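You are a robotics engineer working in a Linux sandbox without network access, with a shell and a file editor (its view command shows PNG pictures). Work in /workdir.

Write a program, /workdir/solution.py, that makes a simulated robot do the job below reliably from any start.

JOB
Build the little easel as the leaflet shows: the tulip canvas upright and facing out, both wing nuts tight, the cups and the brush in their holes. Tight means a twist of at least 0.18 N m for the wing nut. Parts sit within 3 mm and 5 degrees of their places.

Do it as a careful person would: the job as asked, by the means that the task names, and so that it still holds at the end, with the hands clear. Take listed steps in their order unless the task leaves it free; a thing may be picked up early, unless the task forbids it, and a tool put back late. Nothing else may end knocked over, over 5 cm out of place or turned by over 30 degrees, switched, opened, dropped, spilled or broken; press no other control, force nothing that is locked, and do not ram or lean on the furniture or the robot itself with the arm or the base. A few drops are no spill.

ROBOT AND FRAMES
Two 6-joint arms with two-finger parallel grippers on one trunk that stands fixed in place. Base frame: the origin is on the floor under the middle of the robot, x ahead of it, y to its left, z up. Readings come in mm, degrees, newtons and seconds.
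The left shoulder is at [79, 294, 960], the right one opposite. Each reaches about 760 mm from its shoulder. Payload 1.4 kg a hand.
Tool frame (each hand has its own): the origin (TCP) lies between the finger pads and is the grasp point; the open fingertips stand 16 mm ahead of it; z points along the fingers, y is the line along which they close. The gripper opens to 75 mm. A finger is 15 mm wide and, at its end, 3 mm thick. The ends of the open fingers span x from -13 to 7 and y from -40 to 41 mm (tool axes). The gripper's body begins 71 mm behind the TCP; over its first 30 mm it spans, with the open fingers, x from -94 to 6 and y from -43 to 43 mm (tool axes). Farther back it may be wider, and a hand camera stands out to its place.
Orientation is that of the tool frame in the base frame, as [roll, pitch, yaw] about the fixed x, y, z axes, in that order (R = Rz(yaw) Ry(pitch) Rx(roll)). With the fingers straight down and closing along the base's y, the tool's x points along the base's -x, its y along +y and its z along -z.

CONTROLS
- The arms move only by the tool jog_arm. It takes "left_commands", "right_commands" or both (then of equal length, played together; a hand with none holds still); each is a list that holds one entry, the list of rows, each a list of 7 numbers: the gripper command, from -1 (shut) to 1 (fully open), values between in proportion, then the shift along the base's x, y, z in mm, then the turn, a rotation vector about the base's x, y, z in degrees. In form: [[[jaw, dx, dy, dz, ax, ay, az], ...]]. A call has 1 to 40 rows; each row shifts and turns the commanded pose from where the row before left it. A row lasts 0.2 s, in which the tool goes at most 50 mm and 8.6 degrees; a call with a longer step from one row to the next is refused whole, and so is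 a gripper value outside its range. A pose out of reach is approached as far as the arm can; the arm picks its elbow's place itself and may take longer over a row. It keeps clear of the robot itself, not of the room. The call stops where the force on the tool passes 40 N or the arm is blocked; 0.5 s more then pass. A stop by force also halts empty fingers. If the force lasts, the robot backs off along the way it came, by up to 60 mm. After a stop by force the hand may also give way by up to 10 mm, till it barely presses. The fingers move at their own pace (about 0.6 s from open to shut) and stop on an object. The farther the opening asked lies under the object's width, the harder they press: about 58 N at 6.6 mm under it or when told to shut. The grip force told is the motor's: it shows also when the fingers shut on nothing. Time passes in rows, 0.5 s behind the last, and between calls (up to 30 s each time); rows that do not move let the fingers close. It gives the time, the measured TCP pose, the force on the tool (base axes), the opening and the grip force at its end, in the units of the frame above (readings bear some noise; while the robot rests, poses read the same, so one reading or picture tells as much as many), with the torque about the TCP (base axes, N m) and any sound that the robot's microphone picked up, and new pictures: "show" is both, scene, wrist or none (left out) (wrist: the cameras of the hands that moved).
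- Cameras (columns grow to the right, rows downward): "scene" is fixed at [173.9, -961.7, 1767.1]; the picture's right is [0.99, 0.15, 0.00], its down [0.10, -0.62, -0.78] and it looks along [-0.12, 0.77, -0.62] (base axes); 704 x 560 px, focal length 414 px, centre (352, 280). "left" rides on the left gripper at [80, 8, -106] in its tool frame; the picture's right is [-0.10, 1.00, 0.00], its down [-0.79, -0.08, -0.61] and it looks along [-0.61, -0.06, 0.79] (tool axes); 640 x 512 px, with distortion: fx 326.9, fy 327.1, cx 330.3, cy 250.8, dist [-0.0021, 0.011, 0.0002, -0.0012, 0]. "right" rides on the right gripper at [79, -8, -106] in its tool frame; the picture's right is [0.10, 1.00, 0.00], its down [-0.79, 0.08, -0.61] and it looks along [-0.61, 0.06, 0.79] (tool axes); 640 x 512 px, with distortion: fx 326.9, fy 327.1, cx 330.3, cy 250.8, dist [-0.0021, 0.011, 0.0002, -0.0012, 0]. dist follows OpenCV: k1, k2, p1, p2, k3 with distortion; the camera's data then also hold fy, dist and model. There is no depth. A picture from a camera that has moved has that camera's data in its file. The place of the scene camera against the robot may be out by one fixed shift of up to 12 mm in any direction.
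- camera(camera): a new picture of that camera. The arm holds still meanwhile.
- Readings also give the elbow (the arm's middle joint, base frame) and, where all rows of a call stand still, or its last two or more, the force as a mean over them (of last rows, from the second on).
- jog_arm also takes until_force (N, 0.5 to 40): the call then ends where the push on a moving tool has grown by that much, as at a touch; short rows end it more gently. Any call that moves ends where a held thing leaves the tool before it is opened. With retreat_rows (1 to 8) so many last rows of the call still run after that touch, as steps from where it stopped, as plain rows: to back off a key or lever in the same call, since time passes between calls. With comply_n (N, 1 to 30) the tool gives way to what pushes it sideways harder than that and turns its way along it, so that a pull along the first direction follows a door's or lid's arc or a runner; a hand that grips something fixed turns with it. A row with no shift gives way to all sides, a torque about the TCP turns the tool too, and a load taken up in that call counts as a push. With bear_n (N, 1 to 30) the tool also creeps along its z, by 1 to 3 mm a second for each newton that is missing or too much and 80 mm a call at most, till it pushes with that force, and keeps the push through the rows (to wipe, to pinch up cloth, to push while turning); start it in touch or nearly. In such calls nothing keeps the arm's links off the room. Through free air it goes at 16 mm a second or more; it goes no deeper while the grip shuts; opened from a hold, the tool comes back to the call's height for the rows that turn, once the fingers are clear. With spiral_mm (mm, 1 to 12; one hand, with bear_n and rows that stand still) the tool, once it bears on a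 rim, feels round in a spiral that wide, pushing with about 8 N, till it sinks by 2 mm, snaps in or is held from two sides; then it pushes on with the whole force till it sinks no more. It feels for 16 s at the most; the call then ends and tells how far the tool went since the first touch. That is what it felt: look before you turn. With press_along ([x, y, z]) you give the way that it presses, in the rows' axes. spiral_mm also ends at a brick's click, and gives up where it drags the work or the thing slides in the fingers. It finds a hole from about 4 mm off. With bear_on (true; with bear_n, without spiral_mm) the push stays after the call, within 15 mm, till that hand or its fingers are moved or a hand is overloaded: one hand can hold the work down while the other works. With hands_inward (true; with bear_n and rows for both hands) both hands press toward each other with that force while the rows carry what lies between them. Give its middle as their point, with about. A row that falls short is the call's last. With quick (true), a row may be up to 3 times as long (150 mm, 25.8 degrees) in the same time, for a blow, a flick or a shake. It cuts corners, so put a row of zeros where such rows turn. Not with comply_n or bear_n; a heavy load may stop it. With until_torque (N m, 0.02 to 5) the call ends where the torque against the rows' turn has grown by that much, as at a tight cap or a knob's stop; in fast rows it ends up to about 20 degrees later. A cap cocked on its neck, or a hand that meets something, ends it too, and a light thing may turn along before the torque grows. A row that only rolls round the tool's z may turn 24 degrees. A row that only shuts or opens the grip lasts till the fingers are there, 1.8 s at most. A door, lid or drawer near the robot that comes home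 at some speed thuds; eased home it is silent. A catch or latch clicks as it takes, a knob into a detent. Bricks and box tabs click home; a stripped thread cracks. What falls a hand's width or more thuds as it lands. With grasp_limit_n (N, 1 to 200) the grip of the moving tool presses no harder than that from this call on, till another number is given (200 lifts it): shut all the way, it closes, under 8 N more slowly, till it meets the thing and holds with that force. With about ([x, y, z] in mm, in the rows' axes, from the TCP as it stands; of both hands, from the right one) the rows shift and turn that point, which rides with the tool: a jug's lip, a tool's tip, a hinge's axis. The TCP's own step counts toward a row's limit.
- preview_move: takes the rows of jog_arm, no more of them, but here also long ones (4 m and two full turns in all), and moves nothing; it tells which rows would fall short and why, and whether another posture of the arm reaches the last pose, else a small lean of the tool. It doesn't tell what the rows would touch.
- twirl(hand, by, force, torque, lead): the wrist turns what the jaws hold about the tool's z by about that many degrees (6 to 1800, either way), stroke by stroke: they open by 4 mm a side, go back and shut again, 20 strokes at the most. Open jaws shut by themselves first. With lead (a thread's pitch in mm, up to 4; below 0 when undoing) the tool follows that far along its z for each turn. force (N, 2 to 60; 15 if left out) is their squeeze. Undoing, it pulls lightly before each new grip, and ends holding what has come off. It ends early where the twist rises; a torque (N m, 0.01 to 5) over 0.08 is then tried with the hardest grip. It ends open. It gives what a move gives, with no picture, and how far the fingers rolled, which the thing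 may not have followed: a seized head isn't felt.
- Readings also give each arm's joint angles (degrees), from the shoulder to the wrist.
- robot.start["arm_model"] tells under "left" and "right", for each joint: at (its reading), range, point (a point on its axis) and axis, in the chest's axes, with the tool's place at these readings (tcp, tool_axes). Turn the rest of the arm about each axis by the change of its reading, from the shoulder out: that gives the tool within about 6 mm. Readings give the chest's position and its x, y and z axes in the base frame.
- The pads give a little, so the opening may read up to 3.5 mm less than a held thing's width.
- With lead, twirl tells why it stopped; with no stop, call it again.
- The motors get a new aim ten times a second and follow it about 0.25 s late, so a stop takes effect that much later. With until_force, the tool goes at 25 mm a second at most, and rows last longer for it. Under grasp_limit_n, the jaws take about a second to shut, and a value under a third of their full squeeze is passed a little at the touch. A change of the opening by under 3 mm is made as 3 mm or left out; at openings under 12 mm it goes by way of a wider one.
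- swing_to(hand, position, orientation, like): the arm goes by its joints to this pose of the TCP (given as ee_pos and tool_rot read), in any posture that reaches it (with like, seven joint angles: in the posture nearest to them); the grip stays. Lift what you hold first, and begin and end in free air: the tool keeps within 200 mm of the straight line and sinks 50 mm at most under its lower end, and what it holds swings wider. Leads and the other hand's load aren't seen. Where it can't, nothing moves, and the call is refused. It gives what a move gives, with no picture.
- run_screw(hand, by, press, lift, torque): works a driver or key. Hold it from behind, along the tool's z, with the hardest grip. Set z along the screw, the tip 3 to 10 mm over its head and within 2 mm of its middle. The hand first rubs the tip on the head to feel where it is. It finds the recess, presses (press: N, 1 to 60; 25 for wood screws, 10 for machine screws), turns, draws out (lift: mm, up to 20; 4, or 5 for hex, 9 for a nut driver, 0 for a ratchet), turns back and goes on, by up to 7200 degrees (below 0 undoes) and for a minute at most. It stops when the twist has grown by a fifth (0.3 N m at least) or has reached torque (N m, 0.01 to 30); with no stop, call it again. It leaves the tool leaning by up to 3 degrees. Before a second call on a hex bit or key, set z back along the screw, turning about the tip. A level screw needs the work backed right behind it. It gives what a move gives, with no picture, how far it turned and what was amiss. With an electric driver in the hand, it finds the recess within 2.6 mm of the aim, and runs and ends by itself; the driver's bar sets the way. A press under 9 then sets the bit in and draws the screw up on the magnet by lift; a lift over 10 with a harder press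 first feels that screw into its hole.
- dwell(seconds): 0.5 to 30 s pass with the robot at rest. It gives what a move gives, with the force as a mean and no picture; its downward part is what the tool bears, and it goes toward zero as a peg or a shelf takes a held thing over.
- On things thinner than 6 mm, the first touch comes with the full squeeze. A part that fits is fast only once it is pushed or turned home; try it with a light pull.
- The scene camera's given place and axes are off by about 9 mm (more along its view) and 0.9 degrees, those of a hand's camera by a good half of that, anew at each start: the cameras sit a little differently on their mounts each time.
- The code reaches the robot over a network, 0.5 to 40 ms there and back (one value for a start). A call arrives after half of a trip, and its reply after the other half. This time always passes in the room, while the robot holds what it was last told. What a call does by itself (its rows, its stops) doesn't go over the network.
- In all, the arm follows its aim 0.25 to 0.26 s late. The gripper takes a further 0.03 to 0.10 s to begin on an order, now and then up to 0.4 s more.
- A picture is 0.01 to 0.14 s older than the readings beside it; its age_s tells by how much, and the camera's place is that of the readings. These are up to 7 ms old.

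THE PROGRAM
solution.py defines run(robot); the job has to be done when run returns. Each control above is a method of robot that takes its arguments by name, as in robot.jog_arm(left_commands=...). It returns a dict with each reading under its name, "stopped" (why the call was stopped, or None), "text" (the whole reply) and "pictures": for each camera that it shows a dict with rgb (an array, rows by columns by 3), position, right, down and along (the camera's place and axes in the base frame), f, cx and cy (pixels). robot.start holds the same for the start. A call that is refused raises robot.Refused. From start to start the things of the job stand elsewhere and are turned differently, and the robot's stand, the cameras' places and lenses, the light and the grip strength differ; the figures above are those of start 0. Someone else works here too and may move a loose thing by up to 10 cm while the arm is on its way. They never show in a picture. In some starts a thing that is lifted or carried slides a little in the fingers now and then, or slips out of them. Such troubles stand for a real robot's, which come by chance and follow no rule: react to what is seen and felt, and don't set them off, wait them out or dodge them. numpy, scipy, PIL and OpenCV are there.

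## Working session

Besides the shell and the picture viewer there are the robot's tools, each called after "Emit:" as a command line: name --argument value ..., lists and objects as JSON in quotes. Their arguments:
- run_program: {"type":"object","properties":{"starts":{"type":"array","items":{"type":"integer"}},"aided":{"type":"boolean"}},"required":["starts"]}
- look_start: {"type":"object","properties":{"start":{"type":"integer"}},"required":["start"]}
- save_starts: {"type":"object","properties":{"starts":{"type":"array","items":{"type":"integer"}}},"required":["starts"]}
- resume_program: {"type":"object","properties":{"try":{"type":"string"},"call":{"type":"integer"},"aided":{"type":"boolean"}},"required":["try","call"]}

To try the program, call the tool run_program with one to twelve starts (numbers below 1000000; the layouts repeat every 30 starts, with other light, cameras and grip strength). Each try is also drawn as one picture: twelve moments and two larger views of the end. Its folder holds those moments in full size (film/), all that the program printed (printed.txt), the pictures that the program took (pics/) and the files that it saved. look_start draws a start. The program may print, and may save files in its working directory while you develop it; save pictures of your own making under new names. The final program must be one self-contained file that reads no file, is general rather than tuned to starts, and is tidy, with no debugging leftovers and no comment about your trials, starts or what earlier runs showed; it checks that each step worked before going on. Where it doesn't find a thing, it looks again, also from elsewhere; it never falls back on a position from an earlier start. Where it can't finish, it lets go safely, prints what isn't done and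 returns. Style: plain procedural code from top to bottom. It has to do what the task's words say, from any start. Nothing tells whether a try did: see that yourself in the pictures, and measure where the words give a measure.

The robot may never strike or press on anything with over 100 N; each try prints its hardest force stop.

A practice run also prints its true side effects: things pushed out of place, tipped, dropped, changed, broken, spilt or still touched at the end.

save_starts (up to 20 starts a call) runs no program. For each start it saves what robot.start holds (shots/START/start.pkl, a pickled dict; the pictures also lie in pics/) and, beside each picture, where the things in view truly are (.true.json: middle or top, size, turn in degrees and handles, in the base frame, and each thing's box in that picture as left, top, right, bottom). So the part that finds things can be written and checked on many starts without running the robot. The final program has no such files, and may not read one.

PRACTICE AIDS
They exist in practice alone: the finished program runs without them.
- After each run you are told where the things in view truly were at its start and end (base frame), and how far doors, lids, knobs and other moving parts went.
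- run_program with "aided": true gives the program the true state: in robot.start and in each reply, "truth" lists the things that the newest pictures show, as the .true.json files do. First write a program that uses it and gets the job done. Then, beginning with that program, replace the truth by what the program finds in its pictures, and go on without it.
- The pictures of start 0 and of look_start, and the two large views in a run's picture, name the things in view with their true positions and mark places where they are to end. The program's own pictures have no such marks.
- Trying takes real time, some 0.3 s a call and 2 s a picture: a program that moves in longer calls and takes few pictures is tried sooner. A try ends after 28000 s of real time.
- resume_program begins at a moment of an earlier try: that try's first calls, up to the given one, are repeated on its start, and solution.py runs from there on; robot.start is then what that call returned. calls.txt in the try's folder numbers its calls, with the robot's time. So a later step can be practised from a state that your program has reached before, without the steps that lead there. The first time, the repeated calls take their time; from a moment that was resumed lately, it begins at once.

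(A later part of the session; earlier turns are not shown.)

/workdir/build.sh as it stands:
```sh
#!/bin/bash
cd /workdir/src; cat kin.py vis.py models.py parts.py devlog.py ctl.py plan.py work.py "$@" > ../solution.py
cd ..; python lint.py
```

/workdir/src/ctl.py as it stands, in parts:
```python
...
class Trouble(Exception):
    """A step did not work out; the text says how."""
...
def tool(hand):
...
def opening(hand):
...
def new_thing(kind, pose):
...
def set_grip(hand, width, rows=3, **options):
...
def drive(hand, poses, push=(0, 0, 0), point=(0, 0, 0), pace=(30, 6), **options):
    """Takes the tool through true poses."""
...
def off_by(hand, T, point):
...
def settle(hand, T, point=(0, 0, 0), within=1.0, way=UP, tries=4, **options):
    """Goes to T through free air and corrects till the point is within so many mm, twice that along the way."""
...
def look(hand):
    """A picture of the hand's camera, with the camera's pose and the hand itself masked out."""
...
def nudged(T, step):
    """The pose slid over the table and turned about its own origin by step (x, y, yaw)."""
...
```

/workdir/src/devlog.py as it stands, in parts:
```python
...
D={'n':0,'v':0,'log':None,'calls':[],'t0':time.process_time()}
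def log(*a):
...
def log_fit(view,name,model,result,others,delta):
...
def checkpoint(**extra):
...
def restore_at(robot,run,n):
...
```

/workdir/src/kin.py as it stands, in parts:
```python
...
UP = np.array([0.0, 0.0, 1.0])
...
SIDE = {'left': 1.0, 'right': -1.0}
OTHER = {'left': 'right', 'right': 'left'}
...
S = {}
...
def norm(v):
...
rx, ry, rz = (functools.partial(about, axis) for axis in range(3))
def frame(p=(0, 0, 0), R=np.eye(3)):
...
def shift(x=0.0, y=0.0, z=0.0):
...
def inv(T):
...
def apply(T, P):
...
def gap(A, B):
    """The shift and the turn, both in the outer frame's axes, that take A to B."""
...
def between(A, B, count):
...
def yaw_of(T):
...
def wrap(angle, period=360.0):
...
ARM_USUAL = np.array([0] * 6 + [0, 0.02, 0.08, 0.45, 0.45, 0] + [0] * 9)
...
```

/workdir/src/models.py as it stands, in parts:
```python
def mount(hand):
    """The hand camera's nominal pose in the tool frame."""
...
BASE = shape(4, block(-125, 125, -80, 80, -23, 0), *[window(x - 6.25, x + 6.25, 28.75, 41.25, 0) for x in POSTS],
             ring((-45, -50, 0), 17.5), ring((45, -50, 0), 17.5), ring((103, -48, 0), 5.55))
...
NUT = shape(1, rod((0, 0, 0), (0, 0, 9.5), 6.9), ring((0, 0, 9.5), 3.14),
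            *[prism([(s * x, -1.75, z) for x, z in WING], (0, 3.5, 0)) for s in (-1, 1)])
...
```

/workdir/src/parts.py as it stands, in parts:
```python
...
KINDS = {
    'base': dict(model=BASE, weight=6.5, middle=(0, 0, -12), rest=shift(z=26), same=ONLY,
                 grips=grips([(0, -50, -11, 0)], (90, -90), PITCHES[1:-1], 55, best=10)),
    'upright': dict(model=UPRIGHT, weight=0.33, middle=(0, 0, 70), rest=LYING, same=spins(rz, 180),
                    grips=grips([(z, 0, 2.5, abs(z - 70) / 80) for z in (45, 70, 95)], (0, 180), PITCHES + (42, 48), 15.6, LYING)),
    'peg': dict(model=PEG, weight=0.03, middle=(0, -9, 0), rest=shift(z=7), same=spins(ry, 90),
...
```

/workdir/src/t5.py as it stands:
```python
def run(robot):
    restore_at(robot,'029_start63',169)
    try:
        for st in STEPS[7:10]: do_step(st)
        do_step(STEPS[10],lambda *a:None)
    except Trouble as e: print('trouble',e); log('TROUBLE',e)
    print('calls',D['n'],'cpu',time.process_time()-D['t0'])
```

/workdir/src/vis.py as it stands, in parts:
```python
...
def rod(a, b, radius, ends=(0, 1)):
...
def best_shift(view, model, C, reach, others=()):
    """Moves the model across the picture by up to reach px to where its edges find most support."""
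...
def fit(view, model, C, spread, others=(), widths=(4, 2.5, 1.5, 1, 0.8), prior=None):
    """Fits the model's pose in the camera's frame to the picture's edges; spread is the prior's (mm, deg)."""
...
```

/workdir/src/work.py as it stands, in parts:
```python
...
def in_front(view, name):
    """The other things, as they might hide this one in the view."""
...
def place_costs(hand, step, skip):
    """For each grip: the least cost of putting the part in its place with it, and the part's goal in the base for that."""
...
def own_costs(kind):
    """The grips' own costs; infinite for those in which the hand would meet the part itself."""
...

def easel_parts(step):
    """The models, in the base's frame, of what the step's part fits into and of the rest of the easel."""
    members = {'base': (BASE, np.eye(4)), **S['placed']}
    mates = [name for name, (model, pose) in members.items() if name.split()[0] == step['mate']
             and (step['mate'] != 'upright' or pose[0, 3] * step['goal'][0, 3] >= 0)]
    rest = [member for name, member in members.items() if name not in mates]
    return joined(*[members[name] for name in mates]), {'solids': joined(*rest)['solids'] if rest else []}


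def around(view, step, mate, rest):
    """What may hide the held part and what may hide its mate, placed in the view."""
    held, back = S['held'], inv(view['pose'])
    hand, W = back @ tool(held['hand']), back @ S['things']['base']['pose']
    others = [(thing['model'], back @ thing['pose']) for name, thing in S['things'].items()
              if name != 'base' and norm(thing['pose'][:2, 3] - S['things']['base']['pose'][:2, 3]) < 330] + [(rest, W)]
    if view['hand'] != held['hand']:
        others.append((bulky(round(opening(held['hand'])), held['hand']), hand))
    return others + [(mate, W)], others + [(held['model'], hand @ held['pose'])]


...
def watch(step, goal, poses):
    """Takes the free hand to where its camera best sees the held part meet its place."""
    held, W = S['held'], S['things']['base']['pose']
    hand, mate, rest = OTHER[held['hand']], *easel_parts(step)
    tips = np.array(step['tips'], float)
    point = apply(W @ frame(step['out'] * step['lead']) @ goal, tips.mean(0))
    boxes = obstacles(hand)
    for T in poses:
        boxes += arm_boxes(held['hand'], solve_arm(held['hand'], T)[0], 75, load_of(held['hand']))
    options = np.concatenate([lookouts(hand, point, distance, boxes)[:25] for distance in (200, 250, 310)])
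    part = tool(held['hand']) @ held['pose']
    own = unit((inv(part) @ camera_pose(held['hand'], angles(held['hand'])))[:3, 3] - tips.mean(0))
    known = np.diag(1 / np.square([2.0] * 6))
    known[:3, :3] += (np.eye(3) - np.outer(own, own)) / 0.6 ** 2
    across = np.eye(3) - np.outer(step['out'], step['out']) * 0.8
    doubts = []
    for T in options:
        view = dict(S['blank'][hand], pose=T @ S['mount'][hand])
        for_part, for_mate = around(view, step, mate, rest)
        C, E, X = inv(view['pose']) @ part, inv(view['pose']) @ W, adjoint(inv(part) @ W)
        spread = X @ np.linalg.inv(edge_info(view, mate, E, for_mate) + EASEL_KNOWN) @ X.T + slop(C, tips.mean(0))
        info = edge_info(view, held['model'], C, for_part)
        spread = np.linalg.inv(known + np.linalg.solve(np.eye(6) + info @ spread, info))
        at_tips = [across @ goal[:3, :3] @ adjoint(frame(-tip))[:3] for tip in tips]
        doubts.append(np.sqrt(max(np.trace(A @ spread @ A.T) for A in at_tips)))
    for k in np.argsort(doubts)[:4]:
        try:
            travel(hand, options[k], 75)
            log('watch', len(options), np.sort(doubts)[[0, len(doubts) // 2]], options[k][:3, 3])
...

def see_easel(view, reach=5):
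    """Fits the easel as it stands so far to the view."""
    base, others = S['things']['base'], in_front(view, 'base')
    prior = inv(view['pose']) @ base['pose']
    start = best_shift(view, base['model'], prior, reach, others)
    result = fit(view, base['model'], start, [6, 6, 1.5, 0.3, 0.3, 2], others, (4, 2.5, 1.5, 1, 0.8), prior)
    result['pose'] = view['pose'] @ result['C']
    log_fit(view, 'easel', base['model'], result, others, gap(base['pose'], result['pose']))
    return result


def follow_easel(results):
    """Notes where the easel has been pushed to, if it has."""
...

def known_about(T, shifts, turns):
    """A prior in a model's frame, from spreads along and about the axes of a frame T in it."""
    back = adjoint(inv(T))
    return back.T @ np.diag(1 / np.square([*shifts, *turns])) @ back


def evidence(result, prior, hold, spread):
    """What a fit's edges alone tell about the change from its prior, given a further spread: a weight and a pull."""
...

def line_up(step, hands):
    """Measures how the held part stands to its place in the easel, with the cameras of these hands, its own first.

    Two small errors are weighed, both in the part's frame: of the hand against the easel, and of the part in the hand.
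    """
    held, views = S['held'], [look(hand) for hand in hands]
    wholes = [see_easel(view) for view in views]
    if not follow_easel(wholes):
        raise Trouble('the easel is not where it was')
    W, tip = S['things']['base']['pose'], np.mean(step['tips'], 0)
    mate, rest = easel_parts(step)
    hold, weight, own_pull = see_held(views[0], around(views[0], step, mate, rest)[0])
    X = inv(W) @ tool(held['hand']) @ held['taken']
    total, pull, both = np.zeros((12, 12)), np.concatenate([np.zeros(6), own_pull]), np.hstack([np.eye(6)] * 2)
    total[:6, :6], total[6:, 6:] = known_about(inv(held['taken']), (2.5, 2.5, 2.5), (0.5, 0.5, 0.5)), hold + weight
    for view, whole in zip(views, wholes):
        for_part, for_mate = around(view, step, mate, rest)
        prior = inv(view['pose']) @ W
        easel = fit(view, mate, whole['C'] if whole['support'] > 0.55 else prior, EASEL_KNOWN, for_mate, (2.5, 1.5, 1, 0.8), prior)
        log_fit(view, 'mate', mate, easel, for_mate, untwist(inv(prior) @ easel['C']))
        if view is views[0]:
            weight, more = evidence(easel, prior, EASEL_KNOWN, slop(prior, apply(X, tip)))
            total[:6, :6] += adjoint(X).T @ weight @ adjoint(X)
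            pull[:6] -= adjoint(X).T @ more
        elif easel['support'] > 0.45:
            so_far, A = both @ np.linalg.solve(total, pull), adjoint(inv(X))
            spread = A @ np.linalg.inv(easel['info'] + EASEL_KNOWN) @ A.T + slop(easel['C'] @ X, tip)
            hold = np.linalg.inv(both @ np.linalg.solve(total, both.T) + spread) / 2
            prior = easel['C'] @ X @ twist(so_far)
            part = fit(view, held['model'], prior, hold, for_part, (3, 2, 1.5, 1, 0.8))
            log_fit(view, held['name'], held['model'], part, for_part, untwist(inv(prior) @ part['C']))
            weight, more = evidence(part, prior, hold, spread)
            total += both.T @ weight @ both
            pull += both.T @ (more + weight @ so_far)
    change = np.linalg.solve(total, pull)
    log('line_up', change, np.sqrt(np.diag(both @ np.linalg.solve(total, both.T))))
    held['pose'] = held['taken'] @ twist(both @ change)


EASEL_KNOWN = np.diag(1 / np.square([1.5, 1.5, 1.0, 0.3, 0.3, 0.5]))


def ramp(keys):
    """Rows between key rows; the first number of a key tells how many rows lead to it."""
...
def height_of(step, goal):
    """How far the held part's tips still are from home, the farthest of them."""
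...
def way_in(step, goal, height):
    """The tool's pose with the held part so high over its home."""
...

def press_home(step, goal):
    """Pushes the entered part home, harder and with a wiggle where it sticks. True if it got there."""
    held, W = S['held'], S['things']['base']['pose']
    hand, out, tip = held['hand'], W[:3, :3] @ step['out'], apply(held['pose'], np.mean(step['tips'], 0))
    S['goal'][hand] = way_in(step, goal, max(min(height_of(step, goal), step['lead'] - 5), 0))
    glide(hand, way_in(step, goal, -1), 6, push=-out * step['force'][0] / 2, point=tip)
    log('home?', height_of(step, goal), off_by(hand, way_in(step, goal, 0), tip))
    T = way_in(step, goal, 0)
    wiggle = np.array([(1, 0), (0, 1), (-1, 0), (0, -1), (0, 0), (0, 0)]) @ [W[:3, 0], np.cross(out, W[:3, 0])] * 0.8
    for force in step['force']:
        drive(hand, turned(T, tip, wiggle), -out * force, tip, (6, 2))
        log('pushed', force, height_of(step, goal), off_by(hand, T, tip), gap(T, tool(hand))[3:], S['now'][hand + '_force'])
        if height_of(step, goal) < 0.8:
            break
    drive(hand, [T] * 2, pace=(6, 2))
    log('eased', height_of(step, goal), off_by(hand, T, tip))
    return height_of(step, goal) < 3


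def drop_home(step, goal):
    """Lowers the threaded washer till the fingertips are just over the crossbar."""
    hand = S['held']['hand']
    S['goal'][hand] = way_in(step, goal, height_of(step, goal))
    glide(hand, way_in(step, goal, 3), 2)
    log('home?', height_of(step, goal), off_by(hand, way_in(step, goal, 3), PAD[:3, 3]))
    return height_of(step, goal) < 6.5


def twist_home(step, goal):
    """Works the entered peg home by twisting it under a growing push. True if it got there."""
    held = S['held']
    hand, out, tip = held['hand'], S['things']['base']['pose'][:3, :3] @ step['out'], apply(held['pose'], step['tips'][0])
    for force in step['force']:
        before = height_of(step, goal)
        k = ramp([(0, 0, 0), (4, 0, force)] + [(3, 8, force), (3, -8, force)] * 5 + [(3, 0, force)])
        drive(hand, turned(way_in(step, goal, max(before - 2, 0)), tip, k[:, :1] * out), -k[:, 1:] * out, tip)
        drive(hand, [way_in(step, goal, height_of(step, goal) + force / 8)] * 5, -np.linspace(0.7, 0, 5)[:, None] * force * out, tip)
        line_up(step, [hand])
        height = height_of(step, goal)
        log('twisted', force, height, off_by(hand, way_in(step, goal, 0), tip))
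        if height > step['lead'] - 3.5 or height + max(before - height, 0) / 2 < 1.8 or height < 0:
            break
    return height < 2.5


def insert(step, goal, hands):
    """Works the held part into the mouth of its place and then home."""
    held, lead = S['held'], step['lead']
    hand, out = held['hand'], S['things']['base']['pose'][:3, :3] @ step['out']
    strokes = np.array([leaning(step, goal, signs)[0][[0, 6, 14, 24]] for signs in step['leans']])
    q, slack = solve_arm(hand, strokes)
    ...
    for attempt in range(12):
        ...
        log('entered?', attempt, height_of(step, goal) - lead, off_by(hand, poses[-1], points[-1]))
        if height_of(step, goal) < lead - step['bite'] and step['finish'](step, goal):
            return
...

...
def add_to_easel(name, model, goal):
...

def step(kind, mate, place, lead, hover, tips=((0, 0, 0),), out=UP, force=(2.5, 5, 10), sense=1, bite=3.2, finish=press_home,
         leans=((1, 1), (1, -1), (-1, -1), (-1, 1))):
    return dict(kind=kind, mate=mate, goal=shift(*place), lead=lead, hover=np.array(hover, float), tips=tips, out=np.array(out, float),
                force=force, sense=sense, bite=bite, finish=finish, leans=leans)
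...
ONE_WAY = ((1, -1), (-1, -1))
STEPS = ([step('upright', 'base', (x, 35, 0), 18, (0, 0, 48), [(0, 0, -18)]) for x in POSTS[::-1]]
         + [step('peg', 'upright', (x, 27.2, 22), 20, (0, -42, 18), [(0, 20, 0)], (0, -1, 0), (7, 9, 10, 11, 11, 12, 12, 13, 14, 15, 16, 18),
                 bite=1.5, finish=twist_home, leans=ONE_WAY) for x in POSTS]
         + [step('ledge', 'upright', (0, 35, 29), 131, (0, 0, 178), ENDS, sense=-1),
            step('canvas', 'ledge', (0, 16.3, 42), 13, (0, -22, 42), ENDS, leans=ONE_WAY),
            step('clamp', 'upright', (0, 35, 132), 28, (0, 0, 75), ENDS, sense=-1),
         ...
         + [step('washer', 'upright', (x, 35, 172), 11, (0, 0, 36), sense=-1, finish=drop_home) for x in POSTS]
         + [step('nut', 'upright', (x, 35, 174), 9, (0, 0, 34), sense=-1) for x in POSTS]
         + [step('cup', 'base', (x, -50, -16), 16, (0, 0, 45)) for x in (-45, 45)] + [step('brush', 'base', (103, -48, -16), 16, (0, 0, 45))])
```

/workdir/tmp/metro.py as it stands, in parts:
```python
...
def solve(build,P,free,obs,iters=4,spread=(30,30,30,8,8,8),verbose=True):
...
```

```bash
cd /workdir && grep -v "fit \|line_up\|settle" runs/032*/log.txt | cut -c1-200
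```

```text
[323] height 4.52
[324] turned 0 True 12.7 [-0.83  0.62 -1.03] [0.45 0.09 0.8 ] -1.03 [-0.09, -0.07, 0.1] []
[325] truth [('eas', [451.0, -30.0, 753.0], -95.0), ('was', [492.0, 20.0, 939.0], -7.0), ('win', [492.0, 19.0, 954.0], 102.0)]
[328] regrip 29.4 [-0.43 -0.51  0.81]
[329] turned 1 True 29.4 [-1.14  1.87 -0.49] [0.34 0.09 0.7 ] -0.49 [-0.02, -0.07, 0.07] []
[330] truth [('eas', [451.0, -30.0, 753.0], -95.0), ('was', [491.0, 21.0, 939.0], -9.0), ('win', [491.0, 20.0, 953.0], 13.0)]
[334] regrip 13.1 [ 0.56 -0.26 -0.91]
[335] turned 2 True 13.0 [-1.42  1.75 -2.97] [0.53 0.31 0.89] -2.97 [0.01, -0.04, 0.09] []
[336] truth [('eas', [451.0, -30.0, 753.0], -95.0), ('was', [491.0, 21.0, 939.0], -9.0), ('win', [491.0, 21.0, 953.0], -73.0)]
[339] regrip 29.4 [0.48 1.43 0.52]
[340] turned 3 True 29.4 [-0.88  0.52 -0.69] [0.43 0.23 0.66] -0.69 [-0.02, -0.03, 0.07] []
[341] truth [('eas', [451.0, -30.0, 753.0], -95.0), ('was', [491.0, 20.0, 939.0], -9.0), ('win', [492.0, 19.0, 953.0], -162.0)]
[344] regrip 12.9 [-1.02 -0.28 -0.48]
[345] turned 4 True 12.3 [-1.95  1.23 -1.3 ] [0.44 0.09 0.8 ] -2.3 [-0.03, -0.04, 0.09] []
[346] truth [('eas', [451.0, -30.0, 753.0], -95.0), ('was', [491.0, 20.0, 939.0], -9.0), ('win', [491.0, 19.0, 953.0], 120.0)]
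[349] regrip 28.3 [ 1.   -0.07  0.69]
[350] !! left stopped in row 3 (left hand): the held thing left the tool; the commanded pose is now the measured one []
[350] turned 5 False 12.6 [-3.56 -1.38 -6.01] [ 1.08  0.28 71.12] -7.01 [0.0, -0.02, 0.01] []
[351] truth [('eas', [451.0, -30.0, 753.0], -95.0), ('was', [494.0, 20.0, 940.0], -9.0), ('win', [494.0, 19.0, 953.0], 150.0)]
```

```bash
cd /workdir && cat > src/t6.py <<'EOF'
def see_nut(hand, pose):
    """Where the nut on its stud stands and how it is turned, seen between the open fingers."""
    view = look(hand)
    prior = inv(view['pose']) @ pose
    fits = [fit(view, NUT, prior @ rz(turn), [2, 2, 1, 0.5, 0.5, 6], widths=(5, 3, 2, 1.5, 1, 0.8)) for turn in range(-15, 165, 15)]
    best = max(fits, key=lambda r: r['support'])
    seen = view['pose'] @ best['C']
    log_fit(view, 'nut', NUT, best, (), gap(pose, seen))
    log('sup', np.array([r['support'] for r in fits]))
    return frame(seen[:3, 3]) @ rz(yaw_of(seen)) if best['support'] > 0.55 else pose
def run(robot):
    e=restore_at(robot,'032',323); st=STEPS[10]; goal=e['goal']; hands=e['hands']
    h=hands[0]; held=S['held']; c=apply(held['pose'],(0,0,0)); grip=inv(held['pose'])
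    def tr(): return [(t['centre'],t['yaw']) for t in D['truth'] if t['name'] in('wing nut',) and t['centre'][2]>900 or t['name']=='easel base']
    last=yaw_of(S['things']['base']['pose']@goal)-90; start=last+90; at=apply(tool(h),c); slow=False
    for n in range(34):
        poses=frame(at)@rz(np.linspace(start,last,13))@grip
        if not slow:
            ok=drive(h,poses[1:],pace=(30,8),until_torque=.15)
            log('turned',n,ok,opening(h),off_by(h,poses[-1],c),gap(poses[-1],tool(h))[5],S['now'][h+'_ft_torque'][2])
            if not ok: checkpoint(at=at,grip=grip,last=last,hands=hands); break
        else:
            for k in range(1,13):
                drive(h,between(poses[k-1],poses[k],3)); lag=gap(poses[k],tool(h))[5]; log('   slow',k,lag,opening(h),S['now'][h+'_ft_torque'][2],[l for l in S['now']['text'].split('\n') if ':' not in l or 'ound' in l])
                if lag>2.8: look(hands[1]); log(tr()); checkpoint(at=at,grip=grip,last=last,hands=hands); return
        S['held']=None; now=tool(h)@inv(grip); nut=frame(now[:3,3])@rz(yaw_of(now))
        if n==0: grip=shift(z=1)@grip
        drive(h,[tool(h)]*3+list(frame(now[:3,3])@rz(np.linspace(last,last+90,13))@grip),pace=(30,8),width=46)
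        nut=see_nut(h,nut); at=nut[:3,3]; start=min(last+12+(yaw_of(nut)-last-12)%90,last+96)
        log('nut',at,wrap(yaw_of(nut),180),tr(),'start',start-last)
        settle(h,frame(at)@rz(start)@grip,c,1.2,UP,2); set_grip(h,0,2); log('regrip',opening(h))
        z=[t['centre'][2] for t in D['truth'] if t['name']=='wing nut' and t['centre'][2]>900]
        if z and z[0]<=948 and not slow: slow=True; checkpoint(at=at,grip=grip,last=last,start=start,hands=hands)
EOF
./build.sh dev2.py t6.py
```

```text
(no output)
```

Emit:
resume_program --try "032_start63" --call 323 --aided true

```text
start 63: the program ran to its end; ended at 1086 s after 325 calls; force stops 0; side effects: hframe nut1 is still touched; picture: runs/033_start63/film.png
truly, at the start (base frame, mm): easel base middle [443.0, -30.0, 753.0], turned -92.0 degrees; canvas ledge middle [437.0, -279.0, 753.0], turned 79.0 degrees; tulip canvas middle [525.0, 210.0, 790.0], turned -90.0 degrees; canvas clamp middle [593.0, 126.0, 746.0], turned 76.0 degrees; easel crossbar middle [580.0, -169.0, 746.0], turned -71.0 degrees; red paintbrush middle [515.0, -230.0, 809.0], turned -90.0 degrees; easel upright middle [347.0, 257.0, 748.0], turned 94.0 degrees; ledge peg middle [445.0, 149.0, 747.0], turned -40.0 degrees; washer middle [515.0, -285.0, 757.0], turned -90.0 degrees; dipper cup middle [279.0, -216.0, 761.0], turned 87.0 degrees; easel upright middle [249.0, 245.0, 748.0], turned 89.0 degrees; ledge peg middle [596.0, -57.0, 747.0], turned -142.0 degrees; washer middle [515.0, -330.0, 757.0], turned -90.0 degrees; dipper cup middle [350.0, -314.0, 761.0], turned 113.0 degrees; wing nut middle [275.0, -273.0, 748.0], turned 11.0 degrees; wing nut middle [323.0, 77.0, 748.0], turned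 -180.0 degrees
truly, at the end (base frame, mm): easel base middle [433.0, -4.0, 753.0], turned -118.0 degrees; canvas ledge middle [437.0, -279.0, 753.0], turned 79.0 degrees; tulip canvas middle [525.0, 210.0, 790.0], turned -90.0 degrees; canvas clamp middle [599.0, 124.0, 746.0], turned 81.0 degrees; easel crossbar middle [467.0, -18.0, 933.0], turned -118.0 degrees; easel upright middle [439.0, -67.0, 849.0], turned 62.0 degrees; washer middle [441.0, -65.0, 941.0], turned -23.0 degrees; easel upright middle [491.0, 30.0, 849.0], turned 61.0 degrees; ledge peg middle [596.0, -57.0, 747.0], turned -142.0 degrees; washer middle [492.0, 31.0, 939.0], turned -38.0 degrees; wing nut middle [492.0, 31.0, 948.0], turned 126.0 degrees; leaflet middle [754.0, 34.0, 873.0], turned -91.0 degrees
```

```bash
cd /workdir; grep -v "fit \|line_up\|settle\|sup \|slow" runs/033*/log.txt | cut -c1-170 | awk '/turned/{printf "%s %s %s %s lag %s | ",$1,$3,$4,$5,$(NF-1)} / nut /{sub(/^[^ ]* nut/,""); gsub(/\(\[451.0, -30.0, 753.0\], -95.0\), /,""); printf "%s",$0} /regrip/{print " g",$3}'; grep slow runs/033*/log.txt | awk '{printf "%s/%s ",$4,$6; if ($3==12) print ""}'; grep "sup " runs/033*/log.txt | grep -v fit | sed -n '1,4p;20,23p'
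```

```text
[324] 0 True 12.7 lag 0.81 |  [483.69  20.97 944.63] -71.01 [([491.0, 21.0, 954.0], 102.0)] start 96.0 g 29.1
[330] 1 True 29.1 lag 0.59 |  [485.93  20.64 943.76] 6.94 [([491.0, 21.0, 953.0], 8.0)] start 87.44 g 12.7
[335] 2 True 12.7 lag 0.61 |  [483.78  20.51 944.65] -72.65 [([491.0, 21.0, 953.0], -78.0)] start 96.0 g 29.1
[341] 3 True 29.1 lag 0.37 |  [485.24  20.54 943.65] 6.43 [([491.0, 21.0, 953.0], -173.0)] start 86.94 g 12.7
[347] 4 True 12.7 lag 0.46 |  [485.56  22.29 944.03] -72.71 [([491.0, 21.0, 953.0], 102.0)] start 96.0 g 29.1
[353] 5 True 29.1 lag 0.3 |  [485.87  21.57 943.24] 6.07 [([491.0, 21.0, 952.0], 7.0)] start 86.57 g 12.7
[359] 6 True 12.7 lag 0.17 |  [484.42  21.09 942.79] -72.45 [([491.0, 22.0, 952.0], -78.0)] start 96.0 g 29.1
[365] 7 True 29.1 lag 0.13 |  [485.91  20.84 942.33] 6.28 [([491.0, 21.0, 952.0], -173.0)] start 86.78 g 12.7
[371] 8 True 12.7 lag 0.37 |  [484.49  20.75 942.75] -72.9 [([491.0, 21.0, 952.0], 102.0)] start 96.0 g 29.1
[377] 9 True 29.1 lag 0.66 |  [485.15  20.61 942.  ] 5.89 [([491.0, 21.0, 951.0], 7.0)] start 86.4 g 12.7
[383] 10 True 12.7 lag 0.28 |  [484.52  20.61 942.02] -79.48 [([491.0, 21.0, 951.0], -78.0)] start 91.02 g 29.1
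[389] 11 True 29.1 lag 0.28 |  [482.85  17.68 943.42] -80.22 [([491.0, 21.0, 951.0], -168.0)] start 90.28 g 12.7
[394] 12 True 12.7 lag 0.25 |  [482.4   20.79 942.01] -71.37 [([491.0, 21.0, 951.0], 103.0)] start 96.0 g 29.1
[399] 13 True 29.1 lag 0.33 |  [484.49  20.55 941.42] 7.02 [([491.0, 21.0, 950.0], 8.0)] start 87.53 g 12.7
[404] 14 True 12.7 lag 0.55 |  [483.45  20.65 941.35] -72.33 [([491.0, 22.0, 950.0], -77.0)] start 96.0 g 29.1
[409] 15 True 29.1 lag 0.57 |  [483.12  20.4  940.92] 5.99 [([491.0, 21.0, 950.0], -172.0)] start 86.49 g 12.7
[415] 16 True 12.7 lag 0.64 |  [484.46  22.31 941.07] -75.0 [([491.0, 22.0, 950.0], 103.0)] start 95.5 g 29.1
[421] 17 True 29.1 lag 0.2 |  [484.28  20.37 940.06] 9.36 [([491.0, 21.0, 949.0], 9.0)] start 89.86 g 12.7
[427] 18 True 12.7 lag 0.38 |  [483.46  20.81 940.35] -75.71 [([491.0, 21.0, 949.0], -79.0)] start 94.8 g 29.1
[432] 19 True 29.1 lag 0.25 |  [484.2   20.81 939.69] 6.45 [([491.0, 21.0, 949.0], -173.0)] start 86.95 g 12.7
[438] 20 True 12.7 lag 0.66 |  [484.23  20.79 939.49] -76.44 [([491.0, 21.0, 949.0], 103.0)] start 94.07 g 29.1
[444] 21 True 29.1 lag 0.65 |  [484.82  21.23 939.13] 9.41 [([491.0, 21.0, 948.0], 10.0)] start 89.91 g 12.7
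 [484.01  20.65 939.7 ] -78.0 [([491.0, 21.0, 948.0], -78.0)] start 92.5 g 29.1
 [484.54  21.41 939.21] 11.19 [([491.0, 21.0, 948.0], -168.0)] start 91.69 g 12.7
 [483.44  27.82 939.1 ] -50.59 [([433.0, -4.0, 753.0], -118.0), ([489.0, 29.0, 948.0], 130.0)] start 29.91 g 12.7
 [482.27  27.71 938.76] -50.88 [([433.0, -4.0, 753.0], -118.0), ([489.0, 29.0, 948.0], 129.0)] start 29.63 g 12.7
 [481.88  28.11 938.92] -50.53 [([433.0, -4.0, 753.0], -118.0), ([489.0, 29.0, 948.0], 128.0)] start 29.97 g 12.7
 [482.92  27.89 938.53] -51.91 [([433.0, -4.0, 753.0], -118.0), ([489.0, 29.0, 948.0], 128.0)] start 28.59 g 12.7
 [482.26  27.81 938.89] -51.76 [([433.0, -4.0, 753.0], -118.0), ([489.0, 29.0, 948.0], 127.0)] start 28.75 g 12.7
 [482.14  27.76 938.96] -52.93 [([433.0, -4.0, 753.0], -118.0), ([489.0, 29.0, 948.0], 127.0)] start 27.58 g 12.7
 [482.49  27.98 938.95] -53.73 [([433.0, -4.0, 753.0], -118.0), ([489.0, 29.0, 948.0], 127.0)] start 26.78 g 12.7
 [482.56  28.06 938.9 ] -53.49 [([433.0, -4.0, 753.0], -118.0), ([489.0, 29.0, 948.0], 127.0)] start 27.02 g 12.7
 [481.52  28.1  938.75] -51.51 [([433.0, -4.0, 753.0], -118.0), ([489.0, 29.0, 948.0], 126.0)] start 28.99 g 12.7
 [483.6   29.82 938.69] -51.96 [([433.0, -4.0, 753.0], -118.0), ([490.0, 30.0, 948.0], 126.0)] start 28.55 g 12.7
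0.62/0.05 0.16/0.09 0.38/0.04 0.28/0.04 0.47/0.05 0.3/0.05 0.14/0.06 0.39/0.08 0.51/0.04 0.22/0.13 0.32/0.08 0.43/0.08 
0.28/0.13 0.52/0.07 0.3/0.1 0.58/0.03 0.2/0.0 0.55/0.09 0.32/0.1 0.64/0.07 0.77/0.06 0.69/0.0 1.12/0.15 0.95/0.21 
0.69/0.15 0.42/0.01 0.84/0.21 1.3/0.23 1.74/0.39 2.09/0.35 1.88/0.41 2.71/0.48 2.5/0.48 2.6/0.54 2.62/0.48 2.06/0.39 
0.59/0.11 0.91/0.18 0.57/0.12 0.52/0.1 0.75/0.13 0.22/-0.05 0.25/0.01 0.5/0.11 0.81/0.15 1.26/0.27 1.89/0.39 2.08/0.42 
0.32/0.07 1.26/0.15 0.63/0.14 0.4/0.13 0.38/0.07 0.19/0.03 0.3/0.04 0.62/0.08 0.47/0.14 1.0/0.25 1.72/0.32 2.17/0.49 
1.07/0.18 1.26/0.18 1.15/0.18 0.97/0.15 0.79/0.11 0.33/0.1 0.1/0.08 0.22/0.05 0.64/0.05 1.09/0.16 1.39/0.27 2.05/0.48 
0.82/0.11 0.89/0.18 1.14/0.2 0.62/0.12 0.48/0.08 0.32/0.06 0.28/0.09 0.18/0.03 0.3/0.09 0.82/0.16 1.05/0.23 1.58/0.42 
0.53/0.11 1.01/0.19 0.81/0.12 0.52/0.2 0.2/0.03 0.23/0.09 0.1/0.04 0.05/0.04 0.32/0.01 0.39/0.16 0.68/0.24 1.11/0.32 
0.31/0.11 0.93/0.18 0.22/0.08 0.27/0.14 0.0/0.06 -0.13/0.01 -0.06/0.0 -0.06/0.02 0.18/0.06 0.65/0.12 0.84/0.17 1.36/0.3 
0.58/0.17 0.69/0.19 0.53/0.15 0.67/0.12 0.33/0.09 0.09/0.02 0.0/0.01 0.03/0.03 0.16/0.1 0.58/0.13 0.66/0.15 1.21/0.28 
0.54/0.23 0.88/0.18 0.76/0.18 0.73/0.1 0.28/0.05 0.06/0.02 0.19/-0.04 0.17/0.04 -0.09/-0.01 0.56/0.13 1.04/0.2 1.15/0.29 
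0.8/0.15 1.04/0.2 0.87/0.16 0.43/0.17 0.54/0.08 0.02/0.06 0.1/0.02 0.22/0.0 -0.01/0.09 0.66/0.15 0.79/0.25 1.53/0.41 
[326] sup [0.75 0.78 0.76 0.78 0.78 0.41 0.48 0.42 0.5  0.51 0.7  0.73]
[332] sup [0.46 0.46 0.35 0.4  0.51 0.53 0.52 0.83 0.37 0.44 0.43 0.41]
[337] sup [0.75 0.78 0.79 0.8  0.79 0.48 0.53 0.43 0.49 0.5  0.73 0.73]
[343] sup [0.49 0.39 0.32 0.41 0.47 0.49 0.5  0.78 0.46 0.48 0.46 0.35]
[434] sup [0.46 0.45 0.4  0.45 0.49 0.49 0.5  0.8  0.43 0.41 0.37 0.39]
[440] sup [0.73 0.75 0.76 0.75 0.75 0.46 0.41 0.31 0.48 0.41 0.69 0.71]
[446] sup [0.51 0.51 0.37 0.51 0.51 0.5  0.47 0.69 0.71 0.42 0.34 0.4 ]
[463] sup [0.72 0.74 0.74 0.73 0.73 0.45 0.41 0.4  0.43 0.35 0.62 0.7 ]
```

```bash
cd /workdir
python - <<'EOF'
s=open('/workdir/src/work.py').read()
a=s.index("def easel_parts(step):"); b=s.index("def around(view")
s=s[:a]+'''def easel_parts(step):
    """The model, in the base's frame, of what the step's part fits into, and how well its place is known.

    The uprights have play, so only the edges near the mouth count for what goes onto them.
    """
    model, mouths = S['things']['base']['model'], apply(frame(step['out'] * step['lead']) @ step['goal'], np.array(step['tips'], float))
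    height = mouths[0, 2]
    if height > 0:
        near = (norm(model['points'][:, None] - mouths).min(1) < 55) & (model['points'][:, 2] > 0.1)
        rods = [rod for rod in model['rods'] if norm(rod[0] - mouths).min() < 55]
        model = dict(model, rods=rods, **{key: model[key][near] for key in ('points', 'tangents', 'ids')})
    play = 1.5 + height / 100
    return model, known_about(frame(mouths.mean(0)), (play, play, 1.0), (0.3, 0.3, 0.3 + play / 5))


'''+s[b:]
s=s.replace('''def around(view, step, mate, rest):''','''def around(view):''')
s=s.replace("""['pose'][:2, 3]) < 330] + [(rest, W)]""","""['pose'][:2, 3]) < 330]""")
s=s.replace("return others + [(mate, W)], others","return others + [(S['things']['base']['model'], W)], others")
s=s.replace("around(view, step, mate, rest)","around(view)").replace("around(views[0], step, mate, rest)","around(views[0])")
s=s.replace("hand, mate, rest = OTHER[held['hand']], *easel_parts(step)","hand, mate, easel_known = OTHER[held['hand']], *easel_parts(step)")
s=s.replace("for_mate) + EASEL_KNOWN) @ X.T","for_mate) + easel_known) @ X.T")
a=s.index("def see_easel"); b=s.index("def known_about")
s=s[:a]+'''def see_base(view, reach=5):
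    """Fits the base to the view, near where it was last seen."""
    base = S['things']['base']
    prior = inv(view['pose']) @ base['pose']
    others = in_front(view, 'base') + [(model, prior @ goal) for model, goal in S['placed'].values()]
    result = fit(view, BASE, best_shift(view, BASE, prior, reach, others), [6, 6, 1.5, 0.3, 0.3, 2], others, (4, 2.5, 1.5, 1, 0.8), prior)
    result['pose'] = view['pose'] @ result['C']
    log_fit(view, 'base', BASE, result, others, gap(base['pose'], result['pose']))
    return result


def follow_base(views, reach=5):
    """Notes where the base has been pushed to, if it has. True if it was seen."""
    base = S['things']['base']
    good = [r for r in (see_base(view, reach) for view in views) if r['support'] > 0.65 and r['count'] > 70]
    if good:
        moved = np.average([gap(base['pose'], r['pose'])[[0, 1, 5]] for r in good], 0, [r['count'] ** 2 for r in good])
        if norm(moved[:2]) > 2.5 or abs(moved[2]) > 0.6:
            log('easel moved', moved)
            base['pose'] = nudged(base['pose'], moved)
    return len(good) > 0


'''+s[b:]
s=s.replace("""    wholes = [see_easel(view) for view in views]
    if not follow_easel(wholes):
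        raise Trouble('the easel is not where it was')
""","""    seen = follow_base(views)
""")
s=s.replace("    mate, rest = easel_parts(step)\n    hold, weight","    mate, known = easel_parts(step)\n    hold, weight")
s=s.replace("for view, whole in zip(views, wholes):","for view in views:")
s=s.replace("""        easel = fit(view, mate, whole['C'] if whole['support'] > 0.55 else prior, EASEL_KNOWN, for_mate, (2.5, 1.5, 1, 0.8), prior)
""","""        easel = max((fit(view, mate, start, known, for_mate, (3, 2, 1.5, 1, 0.8), prior)
                     for start in (prior, best_shift(view, mate, prior, 9, for_mate))), key=lambda r: r['support'])
        seen |= easel['support'] > 0.55
""")
s=s.replace("evidence(easel, prior, EASEL_KNOWN,","evidence(easel, prior, known,").replace("easel['info'] + EASEL_KNOWN","easel['info'] + known")
s=s.replace("""    change = np.linalg.solve(total, pull)
""","""    if not seen:
        raise Trouble('the easel is not where it was')
    change = np.linalg.solve(total, pull)
""")
s=s.replace("""EASEL_KNOWN = np.diag(1 / np.square([1.5, 1.5, 1.0, 0.3, 0.3, 0.5]))


""","")
s=s.replace("def press_home(step, goal):","def press_home(step, goal, hands):").replace("def drop_home(step, goal):","def drop_home(step, goal, hands):").replace("def twist_home(step, goal):","def twist_home(step, goal, hands):")
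s=s.replace("        line_up(step, [hand])\n","        line_up(step, hands)\n").replace("step['finish'](step, goal)","step['finish'](step, goal, hands)")
s=s.replace('''def drop_home(step''','''def centre_home(step, goal, hands):
    """Stands the canvas down in the middle of the groove, along which it can slide."""
    held, along = S['held'], S['things']['base']['pose'][:3, 0]
    hand, lead = held['hand'], 0.0
    for attempt in range(6):
        S['goal'][hand], T = tool(hand), frame(along * lead) @ way_in(step, goal, 0)
        settle(hand, shift(z=4) @ T, held['pose'][:3, 3], 1.0, tries=2)
        drive(hand, shift(z=np.array([2, 0, -1, -1, -1])) @ T, -np.array([0, 0, 0, 1, 2])[:, None] * UP, held['pose'][:3, 3])
        line_up(step, hands)
        aside = off_by(hand, way_in(step, goal, 0), held['pose'][:3, 3]) @ along
        log('aside', aside, height_of(step, goal))
        if abs(aside) < 1.0:
            break
        lead -= aside / 2
    return height_of(step, goal) < 3


def see_nut(hand, pose):
    """Where the nut stands on its stud and how it is turned, seen between the open fingers; None if it isn't there."""
    view = look(hand)
    prior = inv(view['pose']) @ pose
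    best = fit(view, NUT, best_shift(view, NUT, prior, 6), [2, 2, 1, 0.5, 0.5, 1.5], (), (3, 2, 1.5, 1, 0.8), prior)
    if best['support'] < 0.62:
        starts = [best_shift(view, NUT, prior @ rz(turn), 12) for turn in range(0, 180, 12)]
        best = max((fit(view, NUT, start, [3, 3, 1, 0.5, 0.5, 5]) for start in starts), key=lambda r: r['support'])
    seen = view['pose'] @ best['C']
    log_fit(view, 'nut', NUT, best, (), gap(pose, seen))
    return frame(seen[:3, 3]) @ rz(yaw_of(seen)) if best['support'] > 0.55 else None


def turn_nut(hand, at, grip, start, end):
    """Turns the gripped nut clockwise from start to end, slowly once it bites. True if it is tight."""
    def trails(turn):
        return wrap(yaw_of(tool(hand) @ inv(grip)) - turn)

    if drive(hand, frame(at) @ rz(np.linspace(start, end, 13)[1:]) @ grip, pace=(30, 8), until_torque=0.15) and trails(end) < 1.3:
        log('stroke', start - end, trails(end), opening(hand))
        return False
    for turn in np.arange(end + trails(end) - 3, end - 4, -3):
        drive(hand, [frame(at) @ rz(turn) @ grip] * 3)
        log('tighten', turn - end, trails(turn), S['now'][hand + '_ft_torque'][2])
        if trails(turn) > TIGHT and abs(S['now'][hand + '_ft_torque'][2]) > 0.28:
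            return True
    return False


def screw_home(step, goal, hands):
    """Runs the caught nut down in quarter turns, holding it by the hub and by the wing tips in turn, till it is tight."""
    line_up(step, hands)
    log('caught?', height_of(step, goal))
    if height_of(step, goal) > step['lead'] - 1.6:
        return False
    held, S['held'] = S['held'], None
    hand, grip = held['hand'], inv(held['pose'])
    end, nut = yaw_of(S['things']['base']['pose'] @ goal) - 90, tool(hand) @ held['pose']
    start, unseen = end + 90, 0
    for stroke in range(48):
        if turn_nut(hand, nut[:3, 3], grip, start, end):
            S['held'] = dict(held, width=opening(hand))
            return True
        nut = tool(hand) @ inv(grip)
        nut, grip = frame(nut[:3, 3]) @ rz(yaw_of(nut)), shift(z=1) @ inv(held['pose'])
        drive(hand, [tool(hand)] * 3 + list(frame(nut[:3, 3]) @ rz(np.linspace(end, end + 90, 13)) @ grip), pace=(30, 8), width=46)
        seen = see_nut(hand, nut)
        nut, unseen = (nut, unseen + 1) if seen is None else (seen, 0)
        start = min(end + 12 + (yaw_of(nut) - end - 12) % 90, end + 96)
        settle(hand, frame(nut[:3, 3]) @ rz(start) @ grip, held['pose'][:3, 3], 1.2, tries=2)
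        set_grip(hand, 0, 2)
        if opening(hand) < 9 or unseen > 5:
            break
    raise Trouble('the ' + held['name'] + ' could not be tightened')


TIGHT = 1.9


def drop_home(step''')
s=s.replace("ENDS, leans=ONE_WAY)","ENDS, finish=centre_home, leans=ONE_WAY)").replace("(0, 0, 34), sense=-1)","(0, 0, 34), sense=-1, bite=0.8, finish=screw_home)")
import re
s=re.sub(r"step\('(\w+)', '\w+', ",r"step('\1', ",s).replace("def step(kind, mate, place","def step(kind, place").replace("kind=kind, mate=mate, ","kind=kind, ")
open('/workdir/src/work.py','w').write(s)
EOF
./build.sh dev2.py t5.py; cat tmp/w3.py | head -20
cat > tmp/site.py <<'EOF'
exec(open('/workdir/fake.py').read())
S.update(errors={h:ARM_USUAL.copy() for h in SIDE},mount={h:mount(h) for h in SIDE},held=None)
own={k:own_costs(k) for k in KINDS if k!='base'}
def site(cx,cy,yaw):
    S['things']={'base':new_thing('base',shift(cx,cy,766)@rz(yaw))}; S['placed']={}; out=[]
    for i,st in enumerate(STEPS):
        c={h:(place_costs(h,st,[])[0]+own[st['kind']]).min() for h in SIDE}
        out.append(c['right'] if st['kind']=='washer' else min(c.values()))
        add_to_easel(st['kind']+' %d'%i,KINDS[st['kind']]['model'],st['goal'])
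    return np.array(out)
for cx,cy,yaw in itertools.product(eval(sys.argv[1]),eval(sys.argv[2]),eval(sys.argv[3])):
    print(cx,cy,yaw,' '.join('%4.1f'%v for v in site(cx,cy,yaw)),flush=True)
EOF
time python tmp/site.py "(380,410,440)" "(-200,-100,0,100,200)" "(-90,)"
```

```text
exec(open('dev.py').read())
for f in ('work','dev2'): exec(compile(open(f'src/{f}.py').read(),f'src/{f}.py','exec'))
import time
def layout(k):
    T={}
    for f in glob.glob(f'/workdir/shots/{k}/pics/*.true.json'):
        for t in json.load(open(f))['things']: T[(t['name'],tuple(t['centre']))]=t
    for d in glob.glob('runs/012_start*'):
        if int(d.split('start')[1])%30==k:
            T={}
            for v in loadall(d+'/views.pk'):
                for t in v['truth']: T[(t['name'],tuple(t['centre']))]=t
    S.clear(); S.update(errors={h:ARM_USUAL.copy() for h in SIDE},mount={h:mount(h) for h in SIDE},placed={},held=None,sights=[])
    S['now']={}
    for h in SIDE:
        P=posture(h,250,480,1000,30,10); S['now'].update({h+'_ee_pos':P[:3,3],h+'_tool_rot':Rotation.from_matrix(P[:3,:3]).as_euler('xyz',degrees=True),h+'_opening':75})
    S['things']=things_from_truth(T.values())
def descr(kind,i):
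    G=KINDS[kind]['grips'][i]['pose']; L=KINDS[kind]['rest']@G
    return '%s p%d y%d'%(apply(L,PAD[:3,3]).round(0).astype(int).tolist(),round(np.degrees(np.arcsin(L[2,0]*-1))),round(wrap(yaw_of(L)+180)))
380 -200 -90  0.8  0.5  2.0  2.6  3.2  0.9  1.2  1.2  1.9  2.1  1.8  2.0  1.1  1.2  0.5
380 -100 -90  0.7  0.6  1.9  2.1  2.7  0.9  1.0  1.2  1.8  1.9  1.8  1.9  1.1  1.0  0.5
380 0 -90  0.7  0.7  1.9  1.9  3.1  0.9  1.0  1.2  2.0  1.8  1.7  1.8  1.1  1.1  0.5
380 100 -90  0.6  0.8  2.1  1.9  2.7  0.9  1.0  1.2  4.2  2.0  1.8  1.7  1.0  1.1  0.4
380 200 -90  0.5  1.1  2.6  2.0  3.2  0.9  1.2  1.2  inf  3.4  2.0  1.8  1.2  1.1  0.3
410 -200 -90  1.0  0.5  2.0  2.3  3.5  0.9  1.4  1.5  1.9  2.3  1.9  2.0  1.1  1.2  0.5
410 -100 -90  0.7  0.6  1.9  2.1  2.8  0.9  1.2  1.2  1.9  2.0  1.8  1.9  0.9  1.0  0.5
410 0 -90  0.7  0.7  1.9  1.9  3.0  0.9  1.3  1.4  2.2  1.9  1.8  1.8  0.9  0.9  0.4
410 100 -90  0.6  0.8  2.1  1.9  2.8  0.9  1.2  1.2  inf  2.2  1.8  1.8  1.0  0.9  0.4
410 200 -90  0.5  1.3  2.3  2.0  3.5  0.9  1.4  1.5  inf  inf  2.0  1.8  1.2  1.1  0.3
440 -200 -90  1.3  0.5  2.0  2.1  5.6  1.0  1.8  2.0  2.0  2.3  1.9  2.0  1.0  1.1  0.4
440 -100 -90  0.7  0.6  1.9  2.0  3.1  0.9  1.4  1.3  2.1  2.1  1.9  1.9  0.9  1.0  0.4
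440 0 -90  0.7  0.7  1.9  1.9  2.9  1.3  1.7  1.8  2.7  2.0  1.9  1.9  0.9  0.9  0.4
440 100 -90  0.6  0.8  2.0  1.9  3.1  0.9  1.4  1.3  inf  2.6  1.9  1.9  1.0  0.9  0.4
440 200 -90  0.5  1.4  2.1  2.0  5.6  1.0  1.8  2.0  inf  inf  2.0  1.9  1.1  1.0  0.4
real	0m10.270s
user	0m10.067s
sys	0m0.408s
```

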